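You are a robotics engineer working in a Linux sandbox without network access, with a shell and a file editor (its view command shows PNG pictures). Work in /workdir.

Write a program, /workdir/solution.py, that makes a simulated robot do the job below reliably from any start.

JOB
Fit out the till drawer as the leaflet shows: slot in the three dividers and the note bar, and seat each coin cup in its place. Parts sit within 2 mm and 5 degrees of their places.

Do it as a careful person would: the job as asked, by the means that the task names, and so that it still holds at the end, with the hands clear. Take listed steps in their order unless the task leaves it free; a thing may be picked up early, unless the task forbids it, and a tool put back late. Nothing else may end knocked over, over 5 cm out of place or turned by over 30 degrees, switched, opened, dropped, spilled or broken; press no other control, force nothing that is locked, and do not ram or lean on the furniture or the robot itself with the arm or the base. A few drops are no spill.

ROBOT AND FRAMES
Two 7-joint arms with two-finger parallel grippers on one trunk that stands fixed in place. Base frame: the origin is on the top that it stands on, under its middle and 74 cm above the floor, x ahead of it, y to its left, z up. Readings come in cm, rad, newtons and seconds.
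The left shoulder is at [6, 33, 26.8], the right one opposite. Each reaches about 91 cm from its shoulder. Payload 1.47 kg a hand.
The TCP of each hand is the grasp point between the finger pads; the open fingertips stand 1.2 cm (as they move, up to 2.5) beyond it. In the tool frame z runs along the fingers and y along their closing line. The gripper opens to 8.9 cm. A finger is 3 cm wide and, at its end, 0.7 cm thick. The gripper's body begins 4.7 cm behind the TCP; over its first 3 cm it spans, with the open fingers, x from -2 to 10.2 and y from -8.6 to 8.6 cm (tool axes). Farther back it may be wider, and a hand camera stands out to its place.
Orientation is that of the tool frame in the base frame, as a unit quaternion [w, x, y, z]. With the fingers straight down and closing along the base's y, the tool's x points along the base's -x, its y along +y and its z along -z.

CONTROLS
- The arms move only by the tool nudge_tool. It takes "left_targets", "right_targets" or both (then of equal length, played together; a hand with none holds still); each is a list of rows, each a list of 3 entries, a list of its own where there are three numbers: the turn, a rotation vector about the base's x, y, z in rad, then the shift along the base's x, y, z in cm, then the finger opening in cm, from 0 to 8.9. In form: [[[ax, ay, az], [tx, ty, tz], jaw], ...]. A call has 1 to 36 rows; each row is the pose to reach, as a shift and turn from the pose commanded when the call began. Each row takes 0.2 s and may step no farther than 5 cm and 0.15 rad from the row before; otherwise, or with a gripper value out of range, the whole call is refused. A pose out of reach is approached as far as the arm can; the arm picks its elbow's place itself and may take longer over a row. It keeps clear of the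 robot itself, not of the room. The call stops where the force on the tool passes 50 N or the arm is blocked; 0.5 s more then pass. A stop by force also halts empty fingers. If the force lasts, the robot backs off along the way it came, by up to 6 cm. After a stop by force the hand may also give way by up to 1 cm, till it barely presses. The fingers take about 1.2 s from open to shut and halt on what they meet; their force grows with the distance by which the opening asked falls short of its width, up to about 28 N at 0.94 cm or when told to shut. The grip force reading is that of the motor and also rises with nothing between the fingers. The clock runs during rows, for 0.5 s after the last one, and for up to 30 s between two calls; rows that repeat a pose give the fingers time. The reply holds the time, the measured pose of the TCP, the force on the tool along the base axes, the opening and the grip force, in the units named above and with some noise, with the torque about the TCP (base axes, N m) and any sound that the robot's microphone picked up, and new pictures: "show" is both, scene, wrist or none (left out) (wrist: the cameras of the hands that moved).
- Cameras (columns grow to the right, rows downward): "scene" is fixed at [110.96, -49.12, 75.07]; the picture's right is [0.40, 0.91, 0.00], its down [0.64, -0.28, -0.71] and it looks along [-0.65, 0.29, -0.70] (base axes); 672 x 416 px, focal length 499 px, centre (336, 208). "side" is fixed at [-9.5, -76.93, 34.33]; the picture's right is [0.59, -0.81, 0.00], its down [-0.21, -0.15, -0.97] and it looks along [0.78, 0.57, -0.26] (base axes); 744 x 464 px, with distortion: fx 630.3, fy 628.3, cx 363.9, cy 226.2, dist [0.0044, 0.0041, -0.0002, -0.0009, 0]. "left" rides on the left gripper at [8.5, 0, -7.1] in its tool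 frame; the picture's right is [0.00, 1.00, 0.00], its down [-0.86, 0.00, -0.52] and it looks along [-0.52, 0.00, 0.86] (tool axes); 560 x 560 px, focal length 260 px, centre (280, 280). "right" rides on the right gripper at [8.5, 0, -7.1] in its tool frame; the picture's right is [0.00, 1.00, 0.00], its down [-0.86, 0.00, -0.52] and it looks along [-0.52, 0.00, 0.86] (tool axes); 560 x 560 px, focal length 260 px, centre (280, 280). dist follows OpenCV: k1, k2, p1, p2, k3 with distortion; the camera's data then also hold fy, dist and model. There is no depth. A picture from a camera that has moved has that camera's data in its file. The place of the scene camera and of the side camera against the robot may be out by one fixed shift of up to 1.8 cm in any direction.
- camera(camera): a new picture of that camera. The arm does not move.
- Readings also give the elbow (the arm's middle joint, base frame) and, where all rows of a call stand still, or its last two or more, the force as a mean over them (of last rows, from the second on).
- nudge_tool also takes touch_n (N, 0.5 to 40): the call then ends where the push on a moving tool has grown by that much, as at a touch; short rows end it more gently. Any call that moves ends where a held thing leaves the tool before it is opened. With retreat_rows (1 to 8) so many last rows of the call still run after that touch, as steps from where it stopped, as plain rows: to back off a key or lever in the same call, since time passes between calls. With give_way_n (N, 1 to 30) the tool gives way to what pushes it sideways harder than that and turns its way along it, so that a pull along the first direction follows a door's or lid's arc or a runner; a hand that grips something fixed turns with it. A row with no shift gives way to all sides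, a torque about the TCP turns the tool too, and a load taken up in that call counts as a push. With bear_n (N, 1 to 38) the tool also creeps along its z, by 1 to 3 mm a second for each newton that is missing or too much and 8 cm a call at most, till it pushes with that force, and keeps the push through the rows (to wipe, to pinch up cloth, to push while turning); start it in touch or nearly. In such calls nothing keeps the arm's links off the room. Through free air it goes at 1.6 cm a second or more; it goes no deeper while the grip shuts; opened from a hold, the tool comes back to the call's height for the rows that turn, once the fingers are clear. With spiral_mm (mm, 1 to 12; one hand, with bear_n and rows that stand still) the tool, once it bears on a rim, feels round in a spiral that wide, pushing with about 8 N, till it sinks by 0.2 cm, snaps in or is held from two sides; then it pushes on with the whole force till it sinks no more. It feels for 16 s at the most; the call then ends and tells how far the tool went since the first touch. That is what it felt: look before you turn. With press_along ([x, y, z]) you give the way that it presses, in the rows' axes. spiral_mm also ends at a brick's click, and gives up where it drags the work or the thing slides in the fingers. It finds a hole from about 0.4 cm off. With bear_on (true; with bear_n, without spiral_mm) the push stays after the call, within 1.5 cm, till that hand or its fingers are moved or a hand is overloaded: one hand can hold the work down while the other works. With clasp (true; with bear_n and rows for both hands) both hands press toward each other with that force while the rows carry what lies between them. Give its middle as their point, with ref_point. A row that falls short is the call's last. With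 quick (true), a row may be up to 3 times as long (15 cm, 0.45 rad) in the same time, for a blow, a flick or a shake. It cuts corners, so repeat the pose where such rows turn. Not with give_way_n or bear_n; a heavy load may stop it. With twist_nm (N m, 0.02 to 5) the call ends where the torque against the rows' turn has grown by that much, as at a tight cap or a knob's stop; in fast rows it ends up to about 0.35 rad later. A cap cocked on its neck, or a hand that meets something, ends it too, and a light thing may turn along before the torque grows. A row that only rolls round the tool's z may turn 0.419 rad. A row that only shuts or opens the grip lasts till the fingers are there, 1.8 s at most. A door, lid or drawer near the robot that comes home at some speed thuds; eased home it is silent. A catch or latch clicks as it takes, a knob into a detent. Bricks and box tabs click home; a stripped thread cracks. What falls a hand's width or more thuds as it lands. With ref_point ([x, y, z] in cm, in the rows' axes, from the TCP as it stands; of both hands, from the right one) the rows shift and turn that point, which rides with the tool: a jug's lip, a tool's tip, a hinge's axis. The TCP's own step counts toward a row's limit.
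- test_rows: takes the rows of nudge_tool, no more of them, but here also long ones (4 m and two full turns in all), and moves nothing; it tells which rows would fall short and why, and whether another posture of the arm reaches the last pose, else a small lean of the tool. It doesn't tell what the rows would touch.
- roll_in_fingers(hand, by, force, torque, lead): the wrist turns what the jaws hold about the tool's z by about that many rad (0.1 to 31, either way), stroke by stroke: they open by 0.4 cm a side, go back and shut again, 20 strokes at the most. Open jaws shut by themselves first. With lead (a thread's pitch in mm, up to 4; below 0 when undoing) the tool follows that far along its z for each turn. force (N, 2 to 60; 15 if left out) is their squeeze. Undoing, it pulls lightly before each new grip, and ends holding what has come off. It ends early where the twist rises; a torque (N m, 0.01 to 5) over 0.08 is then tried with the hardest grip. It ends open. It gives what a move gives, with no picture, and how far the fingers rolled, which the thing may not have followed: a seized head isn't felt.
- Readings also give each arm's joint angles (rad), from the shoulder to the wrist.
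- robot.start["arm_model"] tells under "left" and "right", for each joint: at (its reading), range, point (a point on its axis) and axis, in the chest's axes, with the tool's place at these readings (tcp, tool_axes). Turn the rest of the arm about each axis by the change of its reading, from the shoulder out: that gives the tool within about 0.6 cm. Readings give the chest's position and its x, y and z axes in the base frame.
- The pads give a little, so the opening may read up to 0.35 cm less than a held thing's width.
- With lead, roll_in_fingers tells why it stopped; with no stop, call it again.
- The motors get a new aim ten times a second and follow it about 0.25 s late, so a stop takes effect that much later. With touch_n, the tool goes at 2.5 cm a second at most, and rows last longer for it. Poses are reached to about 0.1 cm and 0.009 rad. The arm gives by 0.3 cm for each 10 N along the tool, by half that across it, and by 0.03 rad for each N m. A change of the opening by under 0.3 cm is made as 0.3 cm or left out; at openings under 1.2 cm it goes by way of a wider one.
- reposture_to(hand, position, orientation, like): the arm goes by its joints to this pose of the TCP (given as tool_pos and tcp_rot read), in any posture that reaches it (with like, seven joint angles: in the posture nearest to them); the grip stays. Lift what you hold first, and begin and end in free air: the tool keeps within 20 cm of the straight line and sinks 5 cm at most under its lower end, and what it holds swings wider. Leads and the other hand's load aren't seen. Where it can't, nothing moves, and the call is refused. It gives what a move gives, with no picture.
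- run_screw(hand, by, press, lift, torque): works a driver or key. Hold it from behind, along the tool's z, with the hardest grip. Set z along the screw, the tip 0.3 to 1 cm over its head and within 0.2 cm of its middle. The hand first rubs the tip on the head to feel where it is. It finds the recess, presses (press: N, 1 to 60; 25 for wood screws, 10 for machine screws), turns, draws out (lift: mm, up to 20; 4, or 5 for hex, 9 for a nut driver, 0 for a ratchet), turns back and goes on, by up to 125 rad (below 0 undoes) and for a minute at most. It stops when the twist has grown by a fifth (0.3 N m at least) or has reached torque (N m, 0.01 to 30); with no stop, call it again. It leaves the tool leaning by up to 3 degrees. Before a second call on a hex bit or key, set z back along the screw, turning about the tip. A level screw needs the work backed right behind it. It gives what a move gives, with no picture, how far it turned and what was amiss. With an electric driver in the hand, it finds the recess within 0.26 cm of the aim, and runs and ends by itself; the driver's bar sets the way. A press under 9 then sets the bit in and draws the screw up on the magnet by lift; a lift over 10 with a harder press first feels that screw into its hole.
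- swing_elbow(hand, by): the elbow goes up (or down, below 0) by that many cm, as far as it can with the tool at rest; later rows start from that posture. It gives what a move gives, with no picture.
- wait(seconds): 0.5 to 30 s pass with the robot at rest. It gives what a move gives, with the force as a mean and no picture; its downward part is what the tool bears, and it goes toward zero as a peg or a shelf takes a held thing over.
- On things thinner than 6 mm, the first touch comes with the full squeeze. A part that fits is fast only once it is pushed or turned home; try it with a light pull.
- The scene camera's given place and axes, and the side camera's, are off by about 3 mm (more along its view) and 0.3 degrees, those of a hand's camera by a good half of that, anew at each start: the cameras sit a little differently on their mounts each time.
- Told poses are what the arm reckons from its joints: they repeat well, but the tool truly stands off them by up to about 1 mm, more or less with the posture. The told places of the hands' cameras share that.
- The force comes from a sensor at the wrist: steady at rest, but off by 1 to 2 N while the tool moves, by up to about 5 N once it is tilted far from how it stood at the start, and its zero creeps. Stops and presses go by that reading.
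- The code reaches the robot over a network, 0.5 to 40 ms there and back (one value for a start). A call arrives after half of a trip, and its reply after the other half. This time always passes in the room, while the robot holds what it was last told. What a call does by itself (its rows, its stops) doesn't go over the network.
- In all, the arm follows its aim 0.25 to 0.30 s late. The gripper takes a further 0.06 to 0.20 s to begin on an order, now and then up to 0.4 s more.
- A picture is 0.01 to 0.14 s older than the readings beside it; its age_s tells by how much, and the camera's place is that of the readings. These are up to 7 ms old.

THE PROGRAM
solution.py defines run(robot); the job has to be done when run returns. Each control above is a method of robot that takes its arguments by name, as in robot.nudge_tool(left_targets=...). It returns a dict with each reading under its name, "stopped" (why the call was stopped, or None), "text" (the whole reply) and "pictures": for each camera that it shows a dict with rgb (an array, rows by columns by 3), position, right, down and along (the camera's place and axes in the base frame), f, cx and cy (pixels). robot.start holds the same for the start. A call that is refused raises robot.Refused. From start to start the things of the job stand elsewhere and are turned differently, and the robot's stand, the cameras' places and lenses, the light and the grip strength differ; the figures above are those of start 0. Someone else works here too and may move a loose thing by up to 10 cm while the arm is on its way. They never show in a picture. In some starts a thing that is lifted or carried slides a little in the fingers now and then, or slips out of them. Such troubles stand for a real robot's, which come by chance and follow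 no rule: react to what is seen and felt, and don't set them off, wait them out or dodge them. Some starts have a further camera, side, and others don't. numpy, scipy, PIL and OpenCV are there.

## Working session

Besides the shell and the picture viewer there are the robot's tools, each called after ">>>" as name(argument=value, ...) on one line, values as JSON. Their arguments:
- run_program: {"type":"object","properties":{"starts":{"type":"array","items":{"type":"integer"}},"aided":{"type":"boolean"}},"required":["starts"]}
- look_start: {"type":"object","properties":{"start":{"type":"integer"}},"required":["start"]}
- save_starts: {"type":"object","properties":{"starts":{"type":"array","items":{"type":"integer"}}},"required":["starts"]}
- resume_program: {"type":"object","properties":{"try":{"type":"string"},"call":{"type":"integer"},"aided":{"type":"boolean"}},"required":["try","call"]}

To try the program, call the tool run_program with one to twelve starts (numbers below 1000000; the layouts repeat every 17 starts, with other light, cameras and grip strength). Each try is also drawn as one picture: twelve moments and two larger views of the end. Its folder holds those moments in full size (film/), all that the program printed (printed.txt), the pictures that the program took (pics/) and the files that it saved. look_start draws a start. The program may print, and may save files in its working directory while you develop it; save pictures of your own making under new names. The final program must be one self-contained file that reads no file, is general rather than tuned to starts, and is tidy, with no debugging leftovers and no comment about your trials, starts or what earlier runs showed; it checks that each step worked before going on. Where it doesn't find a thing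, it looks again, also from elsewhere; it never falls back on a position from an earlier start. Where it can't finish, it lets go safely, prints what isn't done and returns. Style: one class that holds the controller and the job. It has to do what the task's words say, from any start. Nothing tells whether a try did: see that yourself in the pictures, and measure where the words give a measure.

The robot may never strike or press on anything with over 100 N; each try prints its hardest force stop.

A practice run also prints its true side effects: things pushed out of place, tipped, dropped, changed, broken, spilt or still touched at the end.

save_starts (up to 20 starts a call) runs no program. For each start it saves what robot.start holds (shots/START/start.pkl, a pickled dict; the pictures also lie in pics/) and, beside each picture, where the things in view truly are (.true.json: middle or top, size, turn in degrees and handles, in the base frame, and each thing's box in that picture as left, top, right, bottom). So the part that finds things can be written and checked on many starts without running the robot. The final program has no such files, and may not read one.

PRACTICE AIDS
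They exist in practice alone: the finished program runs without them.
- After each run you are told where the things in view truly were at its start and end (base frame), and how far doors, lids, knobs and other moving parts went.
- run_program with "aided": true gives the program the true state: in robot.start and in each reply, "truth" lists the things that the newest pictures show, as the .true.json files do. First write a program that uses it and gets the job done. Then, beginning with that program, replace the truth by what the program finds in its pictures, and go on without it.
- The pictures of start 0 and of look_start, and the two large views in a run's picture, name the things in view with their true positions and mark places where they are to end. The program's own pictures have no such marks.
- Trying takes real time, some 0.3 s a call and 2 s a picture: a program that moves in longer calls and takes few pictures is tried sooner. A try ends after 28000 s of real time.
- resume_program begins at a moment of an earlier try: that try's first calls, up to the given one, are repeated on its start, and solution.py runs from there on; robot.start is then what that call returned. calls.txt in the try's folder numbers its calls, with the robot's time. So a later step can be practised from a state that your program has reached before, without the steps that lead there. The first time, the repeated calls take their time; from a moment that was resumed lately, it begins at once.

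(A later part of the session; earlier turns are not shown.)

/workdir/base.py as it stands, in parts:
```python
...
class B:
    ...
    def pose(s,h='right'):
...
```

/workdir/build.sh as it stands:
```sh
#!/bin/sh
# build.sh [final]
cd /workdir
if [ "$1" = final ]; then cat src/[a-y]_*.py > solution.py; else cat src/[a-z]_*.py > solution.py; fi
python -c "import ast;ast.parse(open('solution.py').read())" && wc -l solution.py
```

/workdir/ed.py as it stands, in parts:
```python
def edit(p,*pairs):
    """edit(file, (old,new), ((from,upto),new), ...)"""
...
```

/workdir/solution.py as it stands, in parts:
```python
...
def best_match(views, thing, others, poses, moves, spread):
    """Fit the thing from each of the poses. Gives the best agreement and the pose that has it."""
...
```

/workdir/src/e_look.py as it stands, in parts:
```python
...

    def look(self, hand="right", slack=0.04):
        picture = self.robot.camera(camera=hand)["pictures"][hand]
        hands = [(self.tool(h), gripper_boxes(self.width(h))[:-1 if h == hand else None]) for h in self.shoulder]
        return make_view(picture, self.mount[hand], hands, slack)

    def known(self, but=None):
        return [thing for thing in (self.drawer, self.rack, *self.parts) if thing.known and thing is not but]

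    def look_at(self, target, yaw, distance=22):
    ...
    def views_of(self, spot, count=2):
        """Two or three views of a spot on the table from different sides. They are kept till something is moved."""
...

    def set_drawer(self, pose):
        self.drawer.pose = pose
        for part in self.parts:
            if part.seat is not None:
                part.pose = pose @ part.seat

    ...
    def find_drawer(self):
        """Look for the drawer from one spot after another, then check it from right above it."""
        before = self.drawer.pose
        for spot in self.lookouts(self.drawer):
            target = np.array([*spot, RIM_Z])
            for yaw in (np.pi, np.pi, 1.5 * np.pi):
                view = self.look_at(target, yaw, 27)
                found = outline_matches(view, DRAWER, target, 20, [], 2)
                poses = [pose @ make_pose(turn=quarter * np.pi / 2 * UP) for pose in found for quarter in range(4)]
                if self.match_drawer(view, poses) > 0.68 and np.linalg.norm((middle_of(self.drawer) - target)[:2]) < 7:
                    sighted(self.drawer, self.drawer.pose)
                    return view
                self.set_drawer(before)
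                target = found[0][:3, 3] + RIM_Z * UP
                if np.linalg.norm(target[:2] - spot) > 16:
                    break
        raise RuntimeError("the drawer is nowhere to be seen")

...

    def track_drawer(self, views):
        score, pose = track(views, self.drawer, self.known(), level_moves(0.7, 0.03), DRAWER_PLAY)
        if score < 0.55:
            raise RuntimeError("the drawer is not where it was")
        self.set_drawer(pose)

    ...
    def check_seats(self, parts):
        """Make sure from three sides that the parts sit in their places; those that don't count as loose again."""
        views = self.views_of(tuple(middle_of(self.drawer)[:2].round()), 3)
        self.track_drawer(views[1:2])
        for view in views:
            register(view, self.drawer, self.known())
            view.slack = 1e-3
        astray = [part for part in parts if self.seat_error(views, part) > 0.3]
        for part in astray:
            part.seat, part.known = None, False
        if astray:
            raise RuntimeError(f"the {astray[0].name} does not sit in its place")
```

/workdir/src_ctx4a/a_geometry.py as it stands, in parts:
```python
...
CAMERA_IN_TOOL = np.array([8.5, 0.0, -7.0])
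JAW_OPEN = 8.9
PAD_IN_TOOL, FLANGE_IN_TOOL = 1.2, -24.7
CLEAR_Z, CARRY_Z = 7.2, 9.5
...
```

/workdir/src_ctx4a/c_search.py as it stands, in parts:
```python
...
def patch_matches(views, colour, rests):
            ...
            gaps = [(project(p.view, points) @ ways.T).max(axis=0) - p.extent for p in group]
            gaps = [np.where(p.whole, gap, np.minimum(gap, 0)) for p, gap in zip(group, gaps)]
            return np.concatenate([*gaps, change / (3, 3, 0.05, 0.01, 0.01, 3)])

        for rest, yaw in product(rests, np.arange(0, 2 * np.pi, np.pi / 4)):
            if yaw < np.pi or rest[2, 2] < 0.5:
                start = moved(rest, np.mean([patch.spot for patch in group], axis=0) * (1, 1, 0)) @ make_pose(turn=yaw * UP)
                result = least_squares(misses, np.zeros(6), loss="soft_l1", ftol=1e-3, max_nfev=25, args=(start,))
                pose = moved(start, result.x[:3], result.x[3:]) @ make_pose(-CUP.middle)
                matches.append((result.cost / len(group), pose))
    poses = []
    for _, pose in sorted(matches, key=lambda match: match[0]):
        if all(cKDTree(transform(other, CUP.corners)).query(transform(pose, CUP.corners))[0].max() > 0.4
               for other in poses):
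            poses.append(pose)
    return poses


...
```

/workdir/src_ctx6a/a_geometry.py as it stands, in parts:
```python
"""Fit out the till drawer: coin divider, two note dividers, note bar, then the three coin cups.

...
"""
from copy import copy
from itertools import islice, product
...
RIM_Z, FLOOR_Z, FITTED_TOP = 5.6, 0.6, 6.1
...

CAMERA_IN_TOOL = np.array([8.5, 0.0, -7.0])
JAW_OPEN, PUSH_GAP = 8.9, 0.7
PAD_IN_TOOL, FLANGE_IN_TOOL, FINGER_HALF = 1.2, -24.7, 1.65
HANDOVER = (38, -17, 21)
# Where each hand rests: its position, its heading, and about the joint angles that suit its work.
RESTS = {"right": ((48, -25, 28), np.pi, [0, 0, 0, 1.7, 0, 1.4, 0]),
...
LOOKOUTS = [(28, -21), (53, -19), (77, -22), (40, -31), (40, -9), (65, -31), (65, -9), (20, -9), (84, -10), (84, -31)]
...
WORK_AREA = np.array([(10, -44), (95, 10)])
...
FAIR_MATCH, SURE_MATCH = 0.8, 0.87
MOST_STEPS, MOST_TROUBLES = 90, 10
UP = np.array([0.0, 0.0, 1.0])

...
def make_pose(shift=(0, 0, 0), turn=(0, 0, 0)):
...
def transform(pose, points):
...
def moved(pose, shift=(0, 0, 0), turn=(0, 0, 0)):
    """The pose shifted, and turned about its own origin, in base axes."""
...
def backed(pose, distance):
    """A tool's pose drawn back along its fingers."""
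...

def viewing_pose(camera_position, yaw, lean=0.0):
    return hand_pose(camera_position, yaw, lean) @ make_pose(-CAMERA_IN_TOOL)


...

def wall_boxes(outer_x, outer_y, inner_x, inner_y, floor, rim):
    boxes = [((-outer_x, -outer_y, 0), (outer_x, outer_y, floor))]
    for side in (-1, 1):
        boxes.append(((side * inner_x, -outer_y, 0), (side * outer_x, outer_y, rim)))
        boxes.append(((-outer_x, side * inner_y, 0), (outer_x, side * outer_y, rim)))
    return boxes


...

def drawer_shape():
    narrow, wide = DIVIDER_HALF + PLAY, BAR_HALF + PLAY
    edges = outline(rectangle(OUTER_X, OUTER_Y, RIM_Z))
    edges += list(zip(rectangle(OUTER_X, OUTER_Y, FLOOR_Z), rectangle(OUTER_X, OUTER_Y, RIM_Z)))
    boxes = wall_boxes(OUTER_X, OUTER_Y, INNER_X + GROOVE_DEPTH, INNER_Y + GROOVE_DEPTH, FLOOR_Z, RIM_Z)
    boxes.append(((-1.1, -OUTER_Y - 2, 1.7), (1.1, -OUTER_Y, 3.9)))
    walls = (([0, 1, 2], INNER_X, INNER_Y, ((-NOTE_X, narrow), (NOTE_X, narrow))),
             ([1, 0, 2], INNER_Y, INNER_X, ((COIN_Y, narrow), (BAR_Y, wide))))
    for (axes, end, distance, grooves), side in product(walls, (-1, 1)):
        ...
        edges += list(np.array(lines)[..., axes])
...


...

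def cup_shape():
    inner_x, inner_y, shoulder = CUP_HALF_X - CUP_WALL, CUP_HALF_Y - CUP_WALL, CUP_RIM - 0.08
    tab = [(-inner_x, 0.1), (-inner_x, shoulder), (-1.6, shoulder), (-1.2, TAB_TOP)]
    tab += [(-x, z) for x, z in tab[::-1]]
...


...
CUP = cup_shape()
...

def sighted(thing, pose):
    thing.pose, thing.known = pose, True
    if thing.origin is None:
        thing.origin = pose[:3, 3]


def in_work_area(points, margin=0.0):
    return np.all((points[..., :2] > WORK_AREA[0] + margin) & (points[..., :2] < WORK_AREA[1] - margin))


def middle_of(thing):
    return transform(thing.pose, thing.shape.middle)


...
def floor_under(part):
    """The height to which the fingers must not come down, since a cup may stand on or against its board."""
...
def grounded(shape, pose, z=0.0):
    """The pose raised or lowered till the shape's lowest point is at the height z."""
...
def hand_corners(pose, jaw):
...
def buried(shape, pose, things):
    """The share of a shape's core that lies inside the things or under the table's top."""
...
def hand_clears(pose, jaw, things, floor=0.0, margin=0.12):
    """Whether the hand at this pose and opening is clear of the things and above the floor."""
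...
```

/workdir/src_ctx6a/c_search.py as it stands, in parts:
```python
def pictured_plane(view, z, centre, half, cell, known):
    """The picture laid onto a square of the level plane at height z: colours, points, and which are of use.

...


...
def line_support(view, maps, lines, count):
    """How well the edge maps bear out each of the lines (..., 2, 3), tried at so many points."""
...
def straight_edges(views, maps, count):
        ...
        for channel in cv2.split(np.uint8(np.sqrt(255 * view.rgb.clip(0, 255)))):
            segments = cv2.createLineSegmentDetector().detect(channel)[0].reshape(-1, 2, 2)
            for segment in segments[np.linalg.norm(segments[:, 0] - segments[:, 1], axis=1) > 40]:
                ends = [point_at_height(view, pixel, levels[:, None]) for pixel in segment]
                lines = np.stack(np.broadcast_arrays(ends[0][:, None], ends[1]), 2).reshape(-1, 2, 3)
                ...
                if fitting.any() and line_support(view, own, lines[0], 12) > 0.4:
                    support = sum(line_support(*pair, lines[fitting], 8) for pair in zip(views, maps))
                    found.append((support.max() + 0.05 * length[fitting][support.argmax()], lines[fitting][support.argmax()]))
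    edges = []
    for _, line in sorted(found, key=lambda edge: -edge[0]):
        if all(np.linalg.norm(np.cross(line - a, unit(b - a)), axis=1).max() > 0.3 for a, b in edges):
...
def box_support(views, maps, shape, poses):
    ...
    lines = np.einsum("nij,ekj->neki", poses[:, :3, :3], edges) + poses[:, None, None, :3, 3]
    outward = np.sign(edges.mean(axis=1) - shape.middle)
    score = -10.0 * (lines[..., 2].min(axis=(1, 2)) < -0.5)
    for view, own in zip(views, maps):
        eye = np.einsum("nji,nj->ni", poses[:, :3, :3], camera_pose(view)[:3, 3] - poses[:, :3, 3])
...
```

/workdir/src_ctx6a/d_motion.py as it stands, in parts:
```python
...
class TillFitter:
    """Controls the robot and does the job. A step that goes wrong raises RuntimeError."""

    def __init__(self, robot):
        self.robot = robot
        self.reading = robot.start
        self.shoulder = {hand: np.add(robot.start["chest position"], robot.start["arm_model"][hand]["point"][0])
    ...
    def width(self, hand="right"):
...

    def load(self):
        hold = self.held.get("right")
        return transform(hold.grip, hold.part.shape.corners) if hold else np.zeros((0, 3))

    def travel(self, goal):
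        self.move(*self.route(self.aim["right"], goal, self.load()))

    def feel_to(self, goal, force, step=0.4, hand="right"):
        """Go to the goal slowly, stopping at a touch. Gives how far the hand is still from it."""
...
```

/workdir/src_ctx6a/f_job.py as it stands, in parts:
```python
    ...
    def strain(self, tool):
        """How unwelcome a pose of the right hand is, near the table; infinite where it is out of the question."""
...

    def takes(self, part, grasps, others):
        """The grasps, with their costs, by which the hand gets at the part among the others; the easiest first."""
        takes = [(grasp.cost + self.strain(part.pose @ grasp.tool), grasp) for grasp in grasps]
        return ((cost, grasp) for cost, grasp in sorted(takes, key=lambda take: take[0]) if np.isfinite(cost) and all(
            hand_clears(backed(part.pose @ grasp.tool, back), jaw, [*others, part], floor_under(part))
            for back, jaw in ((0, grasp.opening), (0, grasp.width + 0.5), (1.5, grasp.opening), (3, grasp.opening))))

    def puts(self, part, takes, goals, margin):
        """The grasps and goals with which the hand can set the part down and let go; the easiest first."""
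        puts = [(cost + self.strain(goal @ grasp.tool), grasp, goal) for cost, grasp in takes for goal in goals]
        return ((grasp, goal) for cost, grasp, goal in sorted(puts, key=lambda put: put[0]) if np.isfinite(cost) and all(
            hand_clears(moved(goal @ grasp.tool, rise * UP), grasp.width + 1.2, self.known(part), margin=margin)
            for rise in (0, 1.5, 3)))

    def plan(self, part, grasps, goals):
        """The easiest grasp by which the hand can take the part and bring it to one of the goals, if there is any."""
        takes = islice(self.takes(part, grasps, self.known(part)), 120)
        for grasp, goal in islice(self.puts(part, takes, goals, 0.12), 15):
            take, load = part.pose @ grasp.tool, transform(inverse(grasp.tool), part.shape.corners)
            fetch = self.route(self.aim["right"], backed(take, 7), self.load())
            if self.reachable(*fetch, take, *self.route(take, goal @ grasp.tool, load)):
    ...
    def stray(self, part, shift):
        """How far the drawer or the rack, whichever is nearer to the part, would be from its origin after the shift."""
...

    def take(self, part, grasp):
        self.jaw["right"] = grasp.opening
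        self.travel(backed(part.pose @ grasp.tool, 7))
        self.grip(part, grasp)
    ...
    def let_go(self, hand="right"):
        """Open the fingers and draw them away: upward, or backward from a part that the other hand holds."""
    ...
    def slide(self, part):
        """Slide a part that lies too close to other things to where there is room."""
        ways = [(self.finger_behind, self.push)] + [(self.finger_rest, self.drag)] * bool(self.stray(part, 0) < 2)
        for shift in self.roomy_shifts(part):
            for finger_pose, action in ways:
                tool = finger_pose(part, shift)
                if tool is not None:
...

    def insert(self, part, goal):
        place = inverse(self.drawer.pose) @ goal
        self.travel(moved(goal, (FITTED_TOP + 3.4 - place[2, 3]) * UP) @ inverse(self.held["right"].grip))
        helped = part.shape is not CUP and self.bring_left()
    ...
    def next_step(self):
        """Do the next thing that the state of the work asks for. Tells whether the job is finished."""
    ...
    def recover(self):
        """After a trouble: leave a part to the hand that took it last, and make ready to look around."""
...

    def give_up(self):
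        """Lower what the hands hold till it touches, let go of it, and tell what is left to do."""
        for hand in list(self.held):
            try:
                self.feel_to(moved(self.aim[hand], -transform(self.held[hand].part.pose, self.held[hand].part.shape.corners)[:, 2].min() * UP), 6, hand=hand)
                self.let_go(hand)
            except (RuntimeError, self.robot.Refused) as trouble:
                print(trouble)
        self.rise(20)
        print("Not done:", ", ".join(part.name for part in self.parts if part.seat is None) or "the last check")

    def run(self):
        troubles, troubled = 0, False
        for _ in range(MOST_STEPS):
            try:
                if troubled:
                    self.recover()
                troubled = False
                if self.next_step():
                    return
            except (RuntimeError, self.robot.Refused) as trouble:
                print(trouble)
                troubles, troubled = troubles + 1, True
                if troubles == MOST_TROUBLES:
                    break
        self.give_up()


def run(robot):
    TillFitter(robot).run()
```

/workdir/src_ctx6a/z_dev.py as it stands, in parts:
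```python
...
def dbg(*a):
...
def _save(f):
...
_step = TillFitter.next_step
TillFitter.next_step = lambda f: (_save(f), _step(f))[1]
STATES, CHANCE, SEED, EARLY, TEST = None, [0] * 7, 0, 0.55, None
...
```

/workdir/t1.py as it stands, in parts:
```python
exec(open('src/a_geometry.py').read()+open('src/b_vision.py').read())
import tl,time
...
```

View /workdir/v/leaf.jpg

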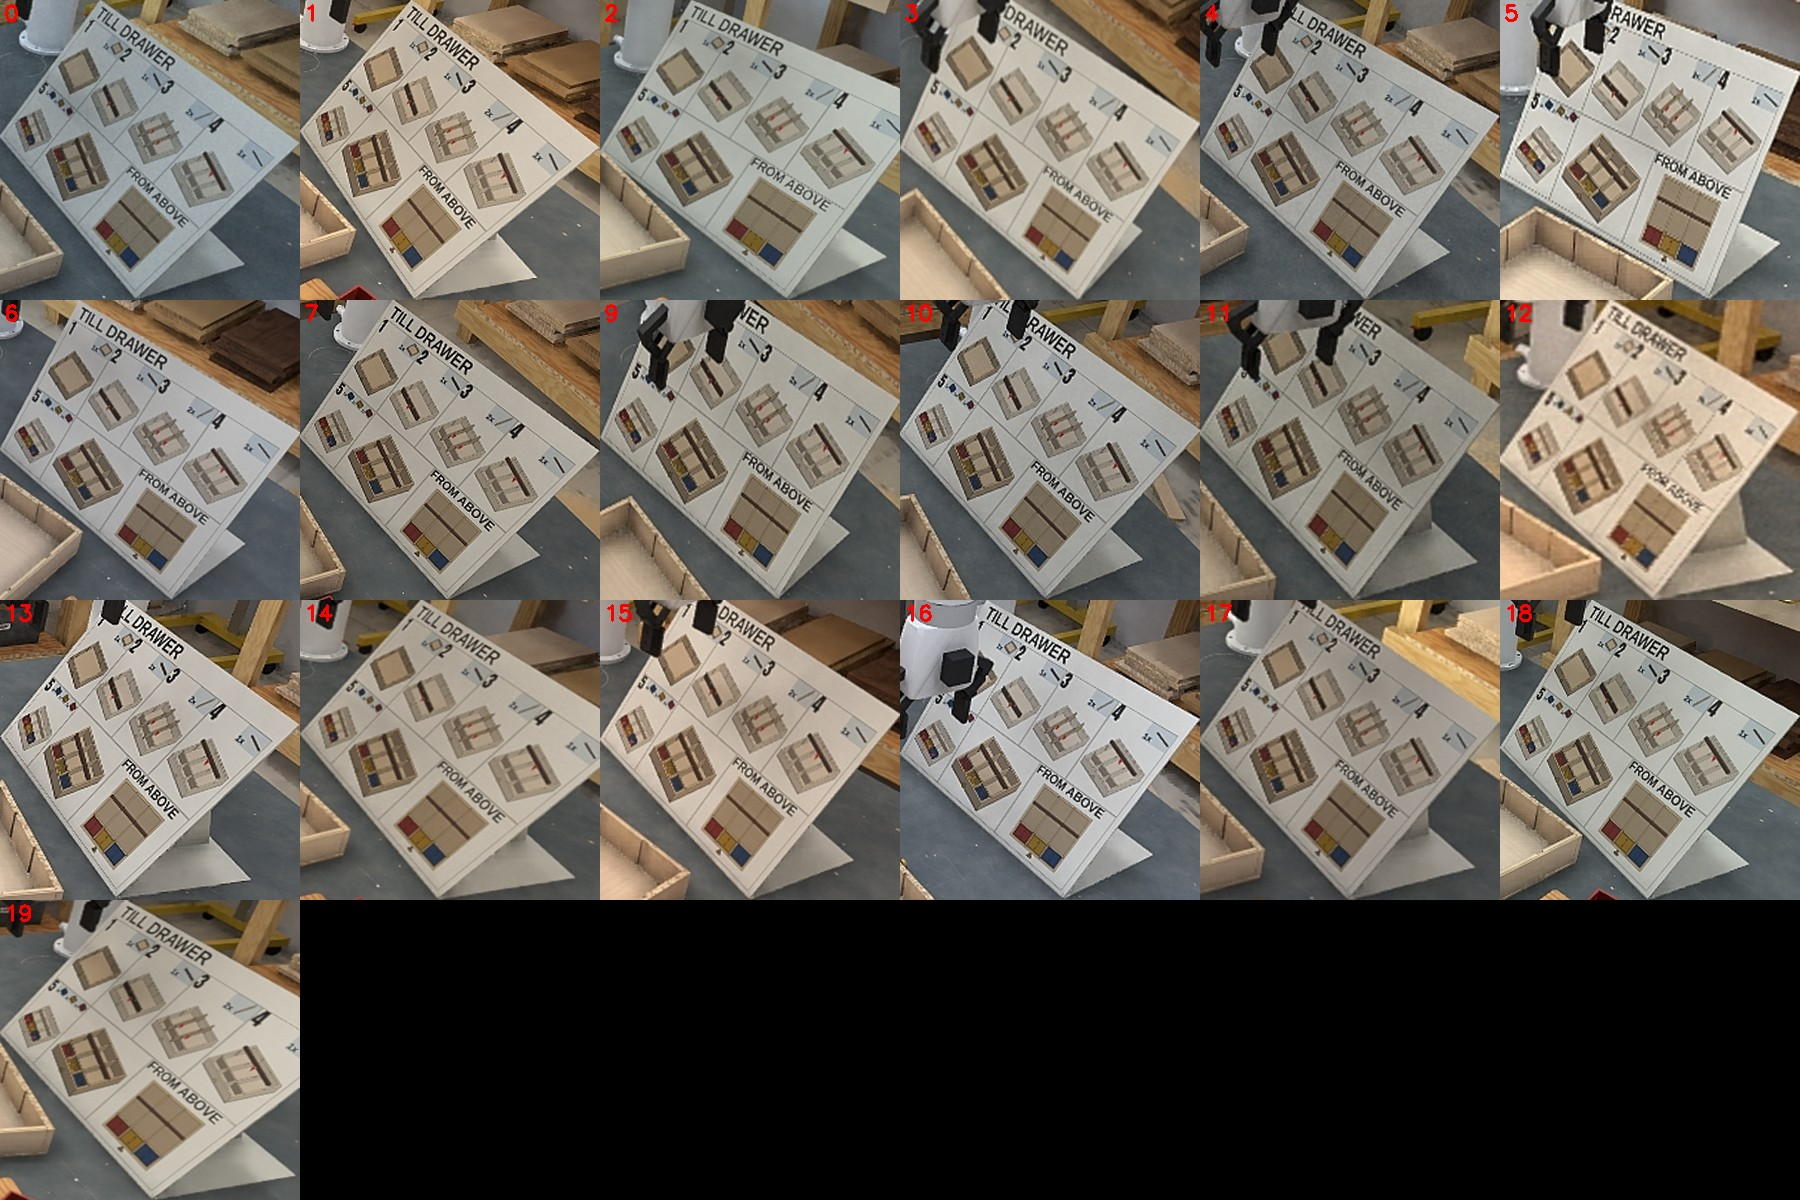

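```bash
cd /workdir && awk 'length>120{print FILENAME":"FNR": "$0}' src/[a-y]_*.py; ./build.sh final; python - <<'E'
import ast,re,collections
s=open('/workdir/solution.py').read(); t=ast.parse(s)
names=collections.Counter(re.findall(r'[A-Za-z_]\w*',s))
defs=[n.name for n in ast.walk(t) if isinstance(n,ast.FunctionDef)]
consts=[x.id for n in t.body if isinstance(n,ast.Assign) for x in ast.walk(n.targets[0]) if isinstance(x,ast.Name)]
print('unused',[n for n in defs+consts if names[n]<2])
print('nodoc',[n.name for n in ast.walk(t) if isinstance(n,ast.FunctionDef) and not ast.get_docstring(n)])
E
python -m pyflakes solution.py 2>&1 | head; python -m pycodestyle --max-line-length=120 solution.py 2>&1 | head -5; grep -h '!!' runs/0[12][0-9]_*/dev.txt runs/03*/dev.txt | sed 's/.*!! //; s/ |.*//' | sort | uniq -c | sort -rn | head -40
```

```text
src/c_search.py:94:                     found.append((support.max() + 0.05 * length[fitting][support.argmax()], lines[fitting][support.argmax()]))
src/c_search.py:112:         score += (facing * (line_support(view, own, lines, 14) - 0.15)) @ np.linalg.norm(edges[:, 1] - edges[:, 0], axis=1) ** 0.7
src/c_search.py:200:             matches.append((result.cost / len(group), moved(start, result.x[:3], result.x[3:]) @ make_pose(-CUP.middle)))
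src/d_motion.py:97:             lifts = [0, top + 1.1 - hand_corners(pose, self.width())[:, 2].min(), *(top + 3.4 - transform(pose, load)[:, 2])]
src/e_look.py:99:                 homes = [pose @ home for home in part.homes if buried(part.shape, pose @ home, self.known(self.rack)) < 0.15]
src/e_look.py:104:         self.rack.pose = best_match(views, self.rack, self.known(), [pose, pose @ make_pose(turn=np.pi * UP)], *options)[1]
src/e_look.py:141:             closer = tuple(transform(pose, part.shape.middle)[:2].clip(np.min(LOOKOUTS, 0), np.max(LOOKOUTS, 0)).round())
src/f_job.py:13:         """Sets of poses in which to leave a cup on the empty rack: upright, nearly so, or open toward the hand's room."""
src/f_job.py:47:         return ((grasp, goal) for cost, grasp, goal in sorted(puts, key=lambda put: put[0]) if np.isfinite(cost) and all(
src/f_job.py:382:                 self.feel_to(moved(self.aim[hand], -transform(self.held[hand].part.pose, self.held[hand].part.shape.corners)[:, 2].min() * UP), 6, hand=hand)
1722 solution.py
unused ['__init__']
nodoc ['make_pose', 'inverse', 'transform', 'unit', 'wrap', 'heading', 'direction', 'viewing_pose', 'outline', 'rectangle', 'wall_boxes', 'box_corners', 'drawer_shape', 'cup_shape', 'sighted', 'in_work_area', 'middle_of', 'top_of', 'hand_corners', 'camera_pose', 'project', 'point_at_height', 'solids_of', 'run', 'either_way', '__init__', 'tool', 'width', 'load', 'travel', 'set_jaw', 'look', 'known', 'set_drawer', 'track_drawer', 'take', 'insert', 'run', 'misses', 'raised', 'cost']
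python3.13: No module named pyflakes
python3.13: No module named pycodestyle
     18 nudge: the first note divider slipped out of the fingers
     17 nudge: the yellow cup slipped out of the fingers
     17 nudge: the second note divider slipped out of the fingers
     16 nudge: the coin divider slipped out of the fingers
     12 nudge: the blue cup slipped out of the fingers
     11 nudge: the red cup slipped out of the fingers
     10 nudge: the note bar slipped out of the fingers
     10 find: the note bar is nowhere to be seen
      9 move: the left hand did not get to [34. 12. 36.]
      8 grip: the fingers missed the red cup
      5 confirm: the red cup is not where it was
      4 measure_held: the drawer is not where it was
      4 insert: the first note divider would not go in
      3 free_spots: there is no room to set a part down
      3 find: the coin divider is nowhere to be seen
      3 drag: the hand can't get at the coin divider
      3 bring_nearer: the hand can't get at the red cup
      2 survey: the coin divider is nowhere to be seen
      2 move: the left hand did not get to [41.7 -0.8 25.3]
      2 move: the left hand did not get to [41.7 -0.7 25.3]
      2 grip: the fingers missed the second note divider
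      2 find: the second note divider is nowhere to be seen
      2 confirm: the blue cup is not where it was
      1 survey: the second note divider is nowhere to be seen
      1 move: the right hand did not get to [40.  -7.8 19. ]
      1 move: the right hand did not get to [37.8  5.  19. ]
      1 move: the right hand did not get to [-5.6 11.9 19. ]
      1 move: the right hand did not get to [ 73.8 -13.1  11.9]
      1 move: the right hand did not get to [ 28.  -19.8  19. ]
      1 measure_held: the second note divider can't be made out in the fingers
      1 measure_held: the red cup can't be made out in the fingers
      1 line_up: the red cup has slid too far in the fingers
      1 insert: the second note divider would not go in
      1 grip: the fingers missed the note bar
      1 grip: the fingers missed the coin divider
      1 confirm: the yellow cup is not where it was
      1 confirm: the second note divider is not where it was
      1 confirm: the coin divider is not where it was
```

```bash
cd /workdir && python - <<'E'
from ed import edit
edit('a_geometry.py',
(('"""Fit out the till drawer','from copy import copy'),'''"""Fit out the till drawer in the leaflet's order: coin divider, two note dividers, note bar, three coin cups.

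Every thing has a model of edges and boxes, and its pose is found by fitting the edges to the pictures
of the hand cameras. The right hand takes each part, lines it up over its place by sight and lowers it
by feel. The left hand lends a second view, and turns a slat (a divider or the bar) that has fallen over.
A cup that can't be seated from the first grip is set down on the empty rack and taken anew.
Lengths are in cm, angles in rad, and poses are 4 x 4 matrices in the base frame.
"""
from collections import Counter
'''),
("MOST_STEPS, MOST_TROUBLES = 90, 10\n","# The job is given up after so many steps, or when the same trouble has come so many times.\nMOST_STEPS, MOST_REPEATS = 130, 6\n"),
("def sighted(thing, pose):\n",'def sighted(thing, pose):\n    """Note that the thing has been seen at this pose."""\n'),
("def viewing_pose(camera_position, yaw, lean=0.0):\n",'def viewing_pose(camera_position, yaw, lean=0.0):\n    """The like of hand_pose, with the camera at the given position."""\n'),
("def wall_boxes(outer_x, outer_y, inner_x, inner_y, floor, rim):\n",'def wall_boxes(outer_x, outer_y, inner_x, inner_y, floor, rim):\n    """The floor and the four walls of an open box."""\n'),
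("def drawer_shape():\n",'def drawer_shape():\n    """An open box with a knob, and with grooves in its walls."""\n'),
("def cup_shape():\n",'def cup_shape():\n    """A slightly tapered box, with a tab across its middle that stands above the rim."""\n'),
("""def in_work_area(points, margin=0.0):
    return np.all((points[..., :2] > WORK_AREA[0] + margin) & (points[..., :2] < WORK_AREA[1] - margin))""",
"""def in_work_area(point, margin=0.0):
    return np.all((point[:2] > WORK_AREA[0] + margin) & (point[:2] < WORK_AREA[1] - margin))"""),
("JAW_OPEN, PUSH_GAP = 8.9, 0.7\n","JAW_OPEN = 8.9\n"),
("HANDOVER = (38, -17, 21)\n","# How far behind a part the fingertips come down to push it.\nPUSH_GAP = 0.7\n# Where a slat changes hands.\nHANDOVER = (38, -17, 21)\n"),
("CAMERA_IN_TOOL = np.array","# The hand, in the tool frame.\nCAMERA_IN_TOOL = np.array"),
)
edit('c_search.py',
("""                    support = sum(line_support(*pair, lines[fitting], 8) for pair in zip(views, maps))
                    found.append((support.max() + 0.05 * length[fitting][support.argmax()], lines[fitting][support.argmax()]))
""","""                    support = sum(line_support(*pair, lines[fitting], 8) for pair in zip(views, maps))
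                    best = np.flatnonzero(fitting)[support.argmax()]
                    found.append((support.max() + 0.05 * length[best], lines[best]))
"""),
("""    outward = np.sign(edges.mean(axis=1) - shape.middle)
""","""    outward = np.sign(edges.mean(axis=1) - shape.middle)
    weights = np.linalg.norm(edges[:, 1] - edges[:, 0], axis=1) ** 0.7
"""),
("""- 0.15)) @ np.linalg.norm(edges[:, 1] - edges[:, 0], axis=1) ** 0.7
""","""- 0.15)) @ weights
"""),
("""            matches.append((result.cost / len(group), moved(start, result.x[:3], result.x[3:]) @ make_pose(-CUP.middle)))
""","""            pose = moved(start, result.x[:3], result.x[3:]) @ make_pose(-CUP.middle)
            matches.append((result.cost / len(group), pose))
"""),
("""            segments = cv2.createLineSegmentDetector().detect(channel)[0].reshape(-1, 2, 2)
""","""            segments = cv2.createLineSegmentDetector().detect(channel)[0]
            segments = np.reshape([] if segments is None else segments, (-1, 2, 2))
"""),
("def pictured_plane(","# ------------------------------------------------------------------------------------ searching\n\ndef pictured_plane("))
edit('d_motion.py',
("""            lifts = [0, top + 1.1 - hand_corners(pose, self.width())[:, 2].min(), *(top + 3.4 - transform(pose, load)[:, 2])]
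            return moved(pose, max(lifts) * UP)
""","""            hand_lift = top + 1.1 - hand_corners(pose, self.width())[:, 2].min()
            load_lifts = top + 3.4 - transform(pose, load)[:, 2]
            return moved(pose, max(0, hand_lift, *load_lifts) * UP)
"""),
("    def load(self):\n",'    def load(self):\n        """The corners, in the tool frame, of what the right hand carries."""\n'),
("    def travel(self, goal):\n",'    def travel(self, goal):\n        """Bring the right hand to the goal, over the top of everything."""\n'),
('''    """Controls the robot and does the job. A step that goes wrong raises RuntimeError."""
''','''    """Controls the robot and does the job. A step that goes wrong raises RuntimeError.

    aim is each hand's commanded pose and held what it holds. attempts lists the poses that have been tried in vain.
    """
'''))
edit('e_look.py',
('''    def look(self, hand="right", slack=0.04):
''','''    def look(self, hand="right", slack=0.04):
        """A new view from a hand's camera."""
'''),
("    def known(self, but=None):\n",'    def known(self, but=None):\n        """The things whose poses are known, but for one."""\n'),
("    def set_drawer(self, pose):\n",'    def set_drawer(self, pose):\n        """Take the drawer, with the parts that sit in it, to be at this pose."""\n'),
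("    def track_drawer(self, views):\n",'    def track_drawer(self, views):\n        """Refine the drawer\'s pose in the views, and make sure that it is still there."""\n'),
("""                homes = [pose @ home for home in part.homes if buried(part.shape, pose @ home, self.known(self.rack)) < 0.15]
""","""                homes = [pose @ home for home in part.homes]
                homes = [home for home in homes if buried(part.shape, home, self.known(self.rack)) < 0.15]
"""),
("""        self.rack.pose = best_match(views, self.rack, self.known(), [pose, pose @ make_pose(turn=np.pi * UP)], *options)[1]
""","""        either_way = [pose, pose @ make_pose(turn=np.pi * UP)]
        self.rack.pose = best_match(views, self.rack, self.known(), either_way, *options)[1]
"""),
("""            closer = tuple(transform(pose, part.shape.middle)[:2].clip(np.min(LOOKOUTS, 0), np.max(LOOKOUTS, 0)).round())
""","""            middle = transform(pose, part.shape.middle)[:2].round()
            closer = tuple(middle.clip(np.min(LOOKOUTS, axis=0), np.max(LOOKOUTS, axis=0)))
"""))
edit('f_job.py',
("Sets of poses in which to leave a cup on the empty rack: upright, nearly so, or open toward the hand's room.","Sets of poses in which to leave a cup on the empty rack: upright, nearly so, or on its side."),
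(("    def takes(self, part, grasps, others):","    def plan(self"),'''    def takes(self, part, grasps, others):
        """The grasps, with their costs, by which the hand gets at the part among the others; the easiest first."""
        takes = [(grasp.cost + self.strain(part.pose @ grasp.tool), grasp) for grasp in grasps]
        for cost, grasp in sorted(takes, key=lambda take: take[0]):
            stages = ((0, grasp.opening), (0, grasp.width + 0.5), (1.5, grasp.opening), (3, grasp.opening))
            if np.isfinite(cost) and all(
                    hand_clears(backed(part.pose @ grasp.tool, back), jaw, [*others, part], floor_under(part))
                    for back, jaw in stages):
                yield cost, grasp

    def puts(self, part, takes, goals, margin):
        """The grasps and goals with which the hand can set the part down and let go; the easiest first."""
        puts = [(cost + self.strain(goal @ grasp.tool), grasp, goal) for cost, grasp in takes for goal in goals]
        for cost, grasp, goal in sorted(puts, key=lambda put: put[0]):
            if np.isfinite(cost) and all(
                    hand_clears(moved(goal @ grasp.tool, rise * UP), grasp.width + 1.2, self.known(part), margin=margin)
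                    for rise in (0, 1.5, 3)):
                yield grasp, goal

'''),
("""        ways = [(self.finger_behind, self.push)] + [(self.finger_rest, self.drag)] * bool(self.stray(part, 0) < 2)
""","""        ways = [(self.finger_behind, self.push)]
        if self.stray(part, 0) < 2:
            ways.append((self.finger_rest, self.drag))
"""),
("    def take(self, part, grasp):\n",'    def take(self, part, grasp):\n        """Fetch the part with the right hand, and lift it gently."""\n'),
("    def insert(self, part, goal):\n",'    def insert(self, part, goal):\n        """Seat the held part at the goal, let go of it, and see that it stays there."""\n'),
(("    def give_up(self):","def run(robot):"),'''    def give_up(self):
        """Lower what the hands hold till it touches, let go of it, and tell what is left to do."""
        for hand in ("left", "right"):
            try:
                if hand in self.held:
                    part = self.held[hand].part
                    drop = grounded(part.shape, part.pose)[:3, 3] - part.pose[:3, 3]
                    self.feel_to(moved(self.aim[hand], drop), 6, hand=hand)
                    self.let_go(hand)
                self.rise(20, hand)
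            except (RuntimeError, self.robot.Refused) as trouble:
                print(trouble)
        print("Not done:", ", ".join(part.name for part in self.parts if part.seat is None) or "the last check")

    def run(self):
        """Take one step after another till the job is done. After any trouble, look around and go on from there."""
        troubles, troubled = Counter(), False
        for _ in range(MOST_STEPS):
            try:
                if troubled:
                    self.recover()
                troubled = False
                if self.next_step():
                    return
            except Exception as trouble:
                print(trouble)
                troubles[str(trouble)] += 1
                troubled = True
                if troubles[str(trouble)] == MOST_REPEATS:
                    break
        self.give_up()


'''))
edit('z_dev.py',("TillFitter.next_step = lambda f: (_save(f), _step(f))[1]","""def _next(f):
    _save(f)
    try: return _step(f)
    except RuntimeError: raise
    except Exception:
        dbg('!! OTHER', _tb.format_exc()); raise
TillFitter.next_step = _next"""))
E
awk 'length>120{print FILENAME":"FNR": "$0}' src/[a-y]_*.py; ./build.sh final; sed -n 1,62p solution.py
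```

```text
1768 solution.py
"""Fit out the till drawer in the leaflet's order: coin divider, two note dividers, note bar, three coin cups.

Every thing has a model of edges and boxes, and its pose is found by fitting the edges to the pictures
of the hand cameras. The right hand takes each part, lines it up over its place by sight and lowers it
by feel. The left hand lends a second view, and turns a slat (a divider or the bar) that has fallen over.
A cup that can't be seated from the first grip is set down on the empty rack and taken anew.
Lengths are in cm, angles in rad, and poses are 4 x 4 matrices in the base frame.
"""
from collections import Counter
from copy import copy
from itertools import islice, product
from types import SimpleNamespace

import cv2
import numpy as np
from scipy.optimize import least_squares
from scipy.spatial import cKDTree
from scipy.spatial.transform import Rotation

# The drawer's frame: origin on the table under its middle, x to the right, y away from the knob.
OUTER_X, OUTER_Y, INNER_X, INNER_Y = 12.27, 11.97, 11.4, 11.1
RIM_Z, FLOOR_Z, FITTED_TOP = 5.6, 0.6, 6.1
GROOVE_DEPTH, PLAY = 0.4, 0.05
NOTE_X, COIN_Y, BAR_Y, CUP_Y = 3.9, -5.2, 4.0, -8.3
CUP_X = {"red": -7.8, "yellow": 0.0, "blue": 7.8}

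# A part's frame: origin under its middle, z up, and y the line along which the jaws close on it.
DIVIDER_HEIGHT, DIVIDER_HALF, NOTCH_DEPTH = 4.5, 0.3, 0.8
BAR_HEIGHT, BAR_HALF = 1.8, 0.6
CUP_HALF_X, CUP_HALF_Y, CUP_RIM, CUP_WALL, CUP_TAPER = 2.72, 3.52, 3.4, 0.27, 0.08
TAB_TOP, TAB_HALF = 4.8, 0.235
BOARD_TOP = 1.2

# The rack's frame: origin on the table under its middle, y along its slots, x toward the bar's rests.
RACK_HALF_X, RACK_HALF_Y, RACK_TOP = 9.25, 13.25, 1.8
SLOT_X, SLOT_FLOOR, REST_X, REST_TOP = (-6.52, -2.21, 2.1), 0.6, 6.5, 2.6

# Each cup's hue, its tolerance at full saturation and the least saturation, once birch has its own tint.
CUP_HUES = {"red": (0, 20, 0.4), "yellow": (50, 21, 0.46), "blue": (224, 32, 0.34)}
BIRCH_TINT = np.array([1.08, 1.0, 0.87])

# The hand, in the tool frame.
CAMERA_IN_TOOL = np.array([8.5, 0.0, -7.0])
JAW_OPEN = 8.9
PAD_IN_TOOL, FLANGE_IN_TOOL, FINGER_HALF = 1.2, -24.7, 1.65
# How far behind a part the fingertips come down to push it.
PUSH_GAP = 0.7
# Where a slat changes hands.
HANDOVER = (38, -17, 21)
# Where each hand rests: its position, its heading, and about the joint angles that suit its work.
RESTS = {"right": ((48, -25, 28), np.pi, [0, 0, 0, 1.7, 0, 1.4, 0]),
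         "left": ((34, 12, 36), 0, [0.45, -0.43, 0.15, 2.08, 0.07, 1.5, -2.56])}
# How far a held part may be off its known pose in the fingers: shifts and turns in its own axes.
FIRM_GRIP = (0.08, 0.05, 0.08, 0.003, 0.006, 0.004)
# How far the drawer may be off where it was last seen, likewise.
DRAWER_PLAY = (0.2, 0.2, 0.1, 0.002, 0.002, 0.01)
# Spots to look at, which between them cover the right hand's part of the table.
LOOKOUTS = [(28, -21), (53, -19), (77, -22), (40, -31), (40, -9), (65, -31), (65, -9), (20, -9), (84, -10), (84, -31)]
# The corners of the part of the table on which a thing may come to lie.
WORK_AREA = np.array([(10, -44), (95, 10)])
# The shares of a part's edges that the pictures bear out at a fair match and at a very good one.
FAIR_MATCH, SURE_MATCH = 0.8, 0.87
```

```bash
cd /workdir && python - <<'E'
from ed import edit
edit('a_geometry.py',("def middle_of(thing):",'''def lookout_near(point):
    """The spot nearest to the point that lies within the span of the lookouts, so that the hand has room over it."""
    return tuple(point[:2].round().clip(np.min(LOOKOUTS, axis=0), np.max(LOOKOUTS, axis=0)))


def middle_of(thing):'''))
edit('e_look.py',("""            middle = transform(pose, part.shape.middle)[:2].round()
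            closer = tuple(middle.clip(np.min(LOOKOUTS, axis=0), np.max(LOOKOUTS, axis=0)))
""","""            closer = lookout_near(transform(pose, part.shape.middle))
"""),
("                target = found[0][:3, 3] + RIM_Z * UP\n","                target = np.array([*lookout_near(found[0][:3, 3]), RIM_Z])\n"),
("self.views_of(tuple(middle_of(self.drawer)[:2].round()), 3)","self.views_of(lookout_near(middle_of(self.drawer)), 3)"))
E
./build.sh
```

```text
1889 solution.py
```

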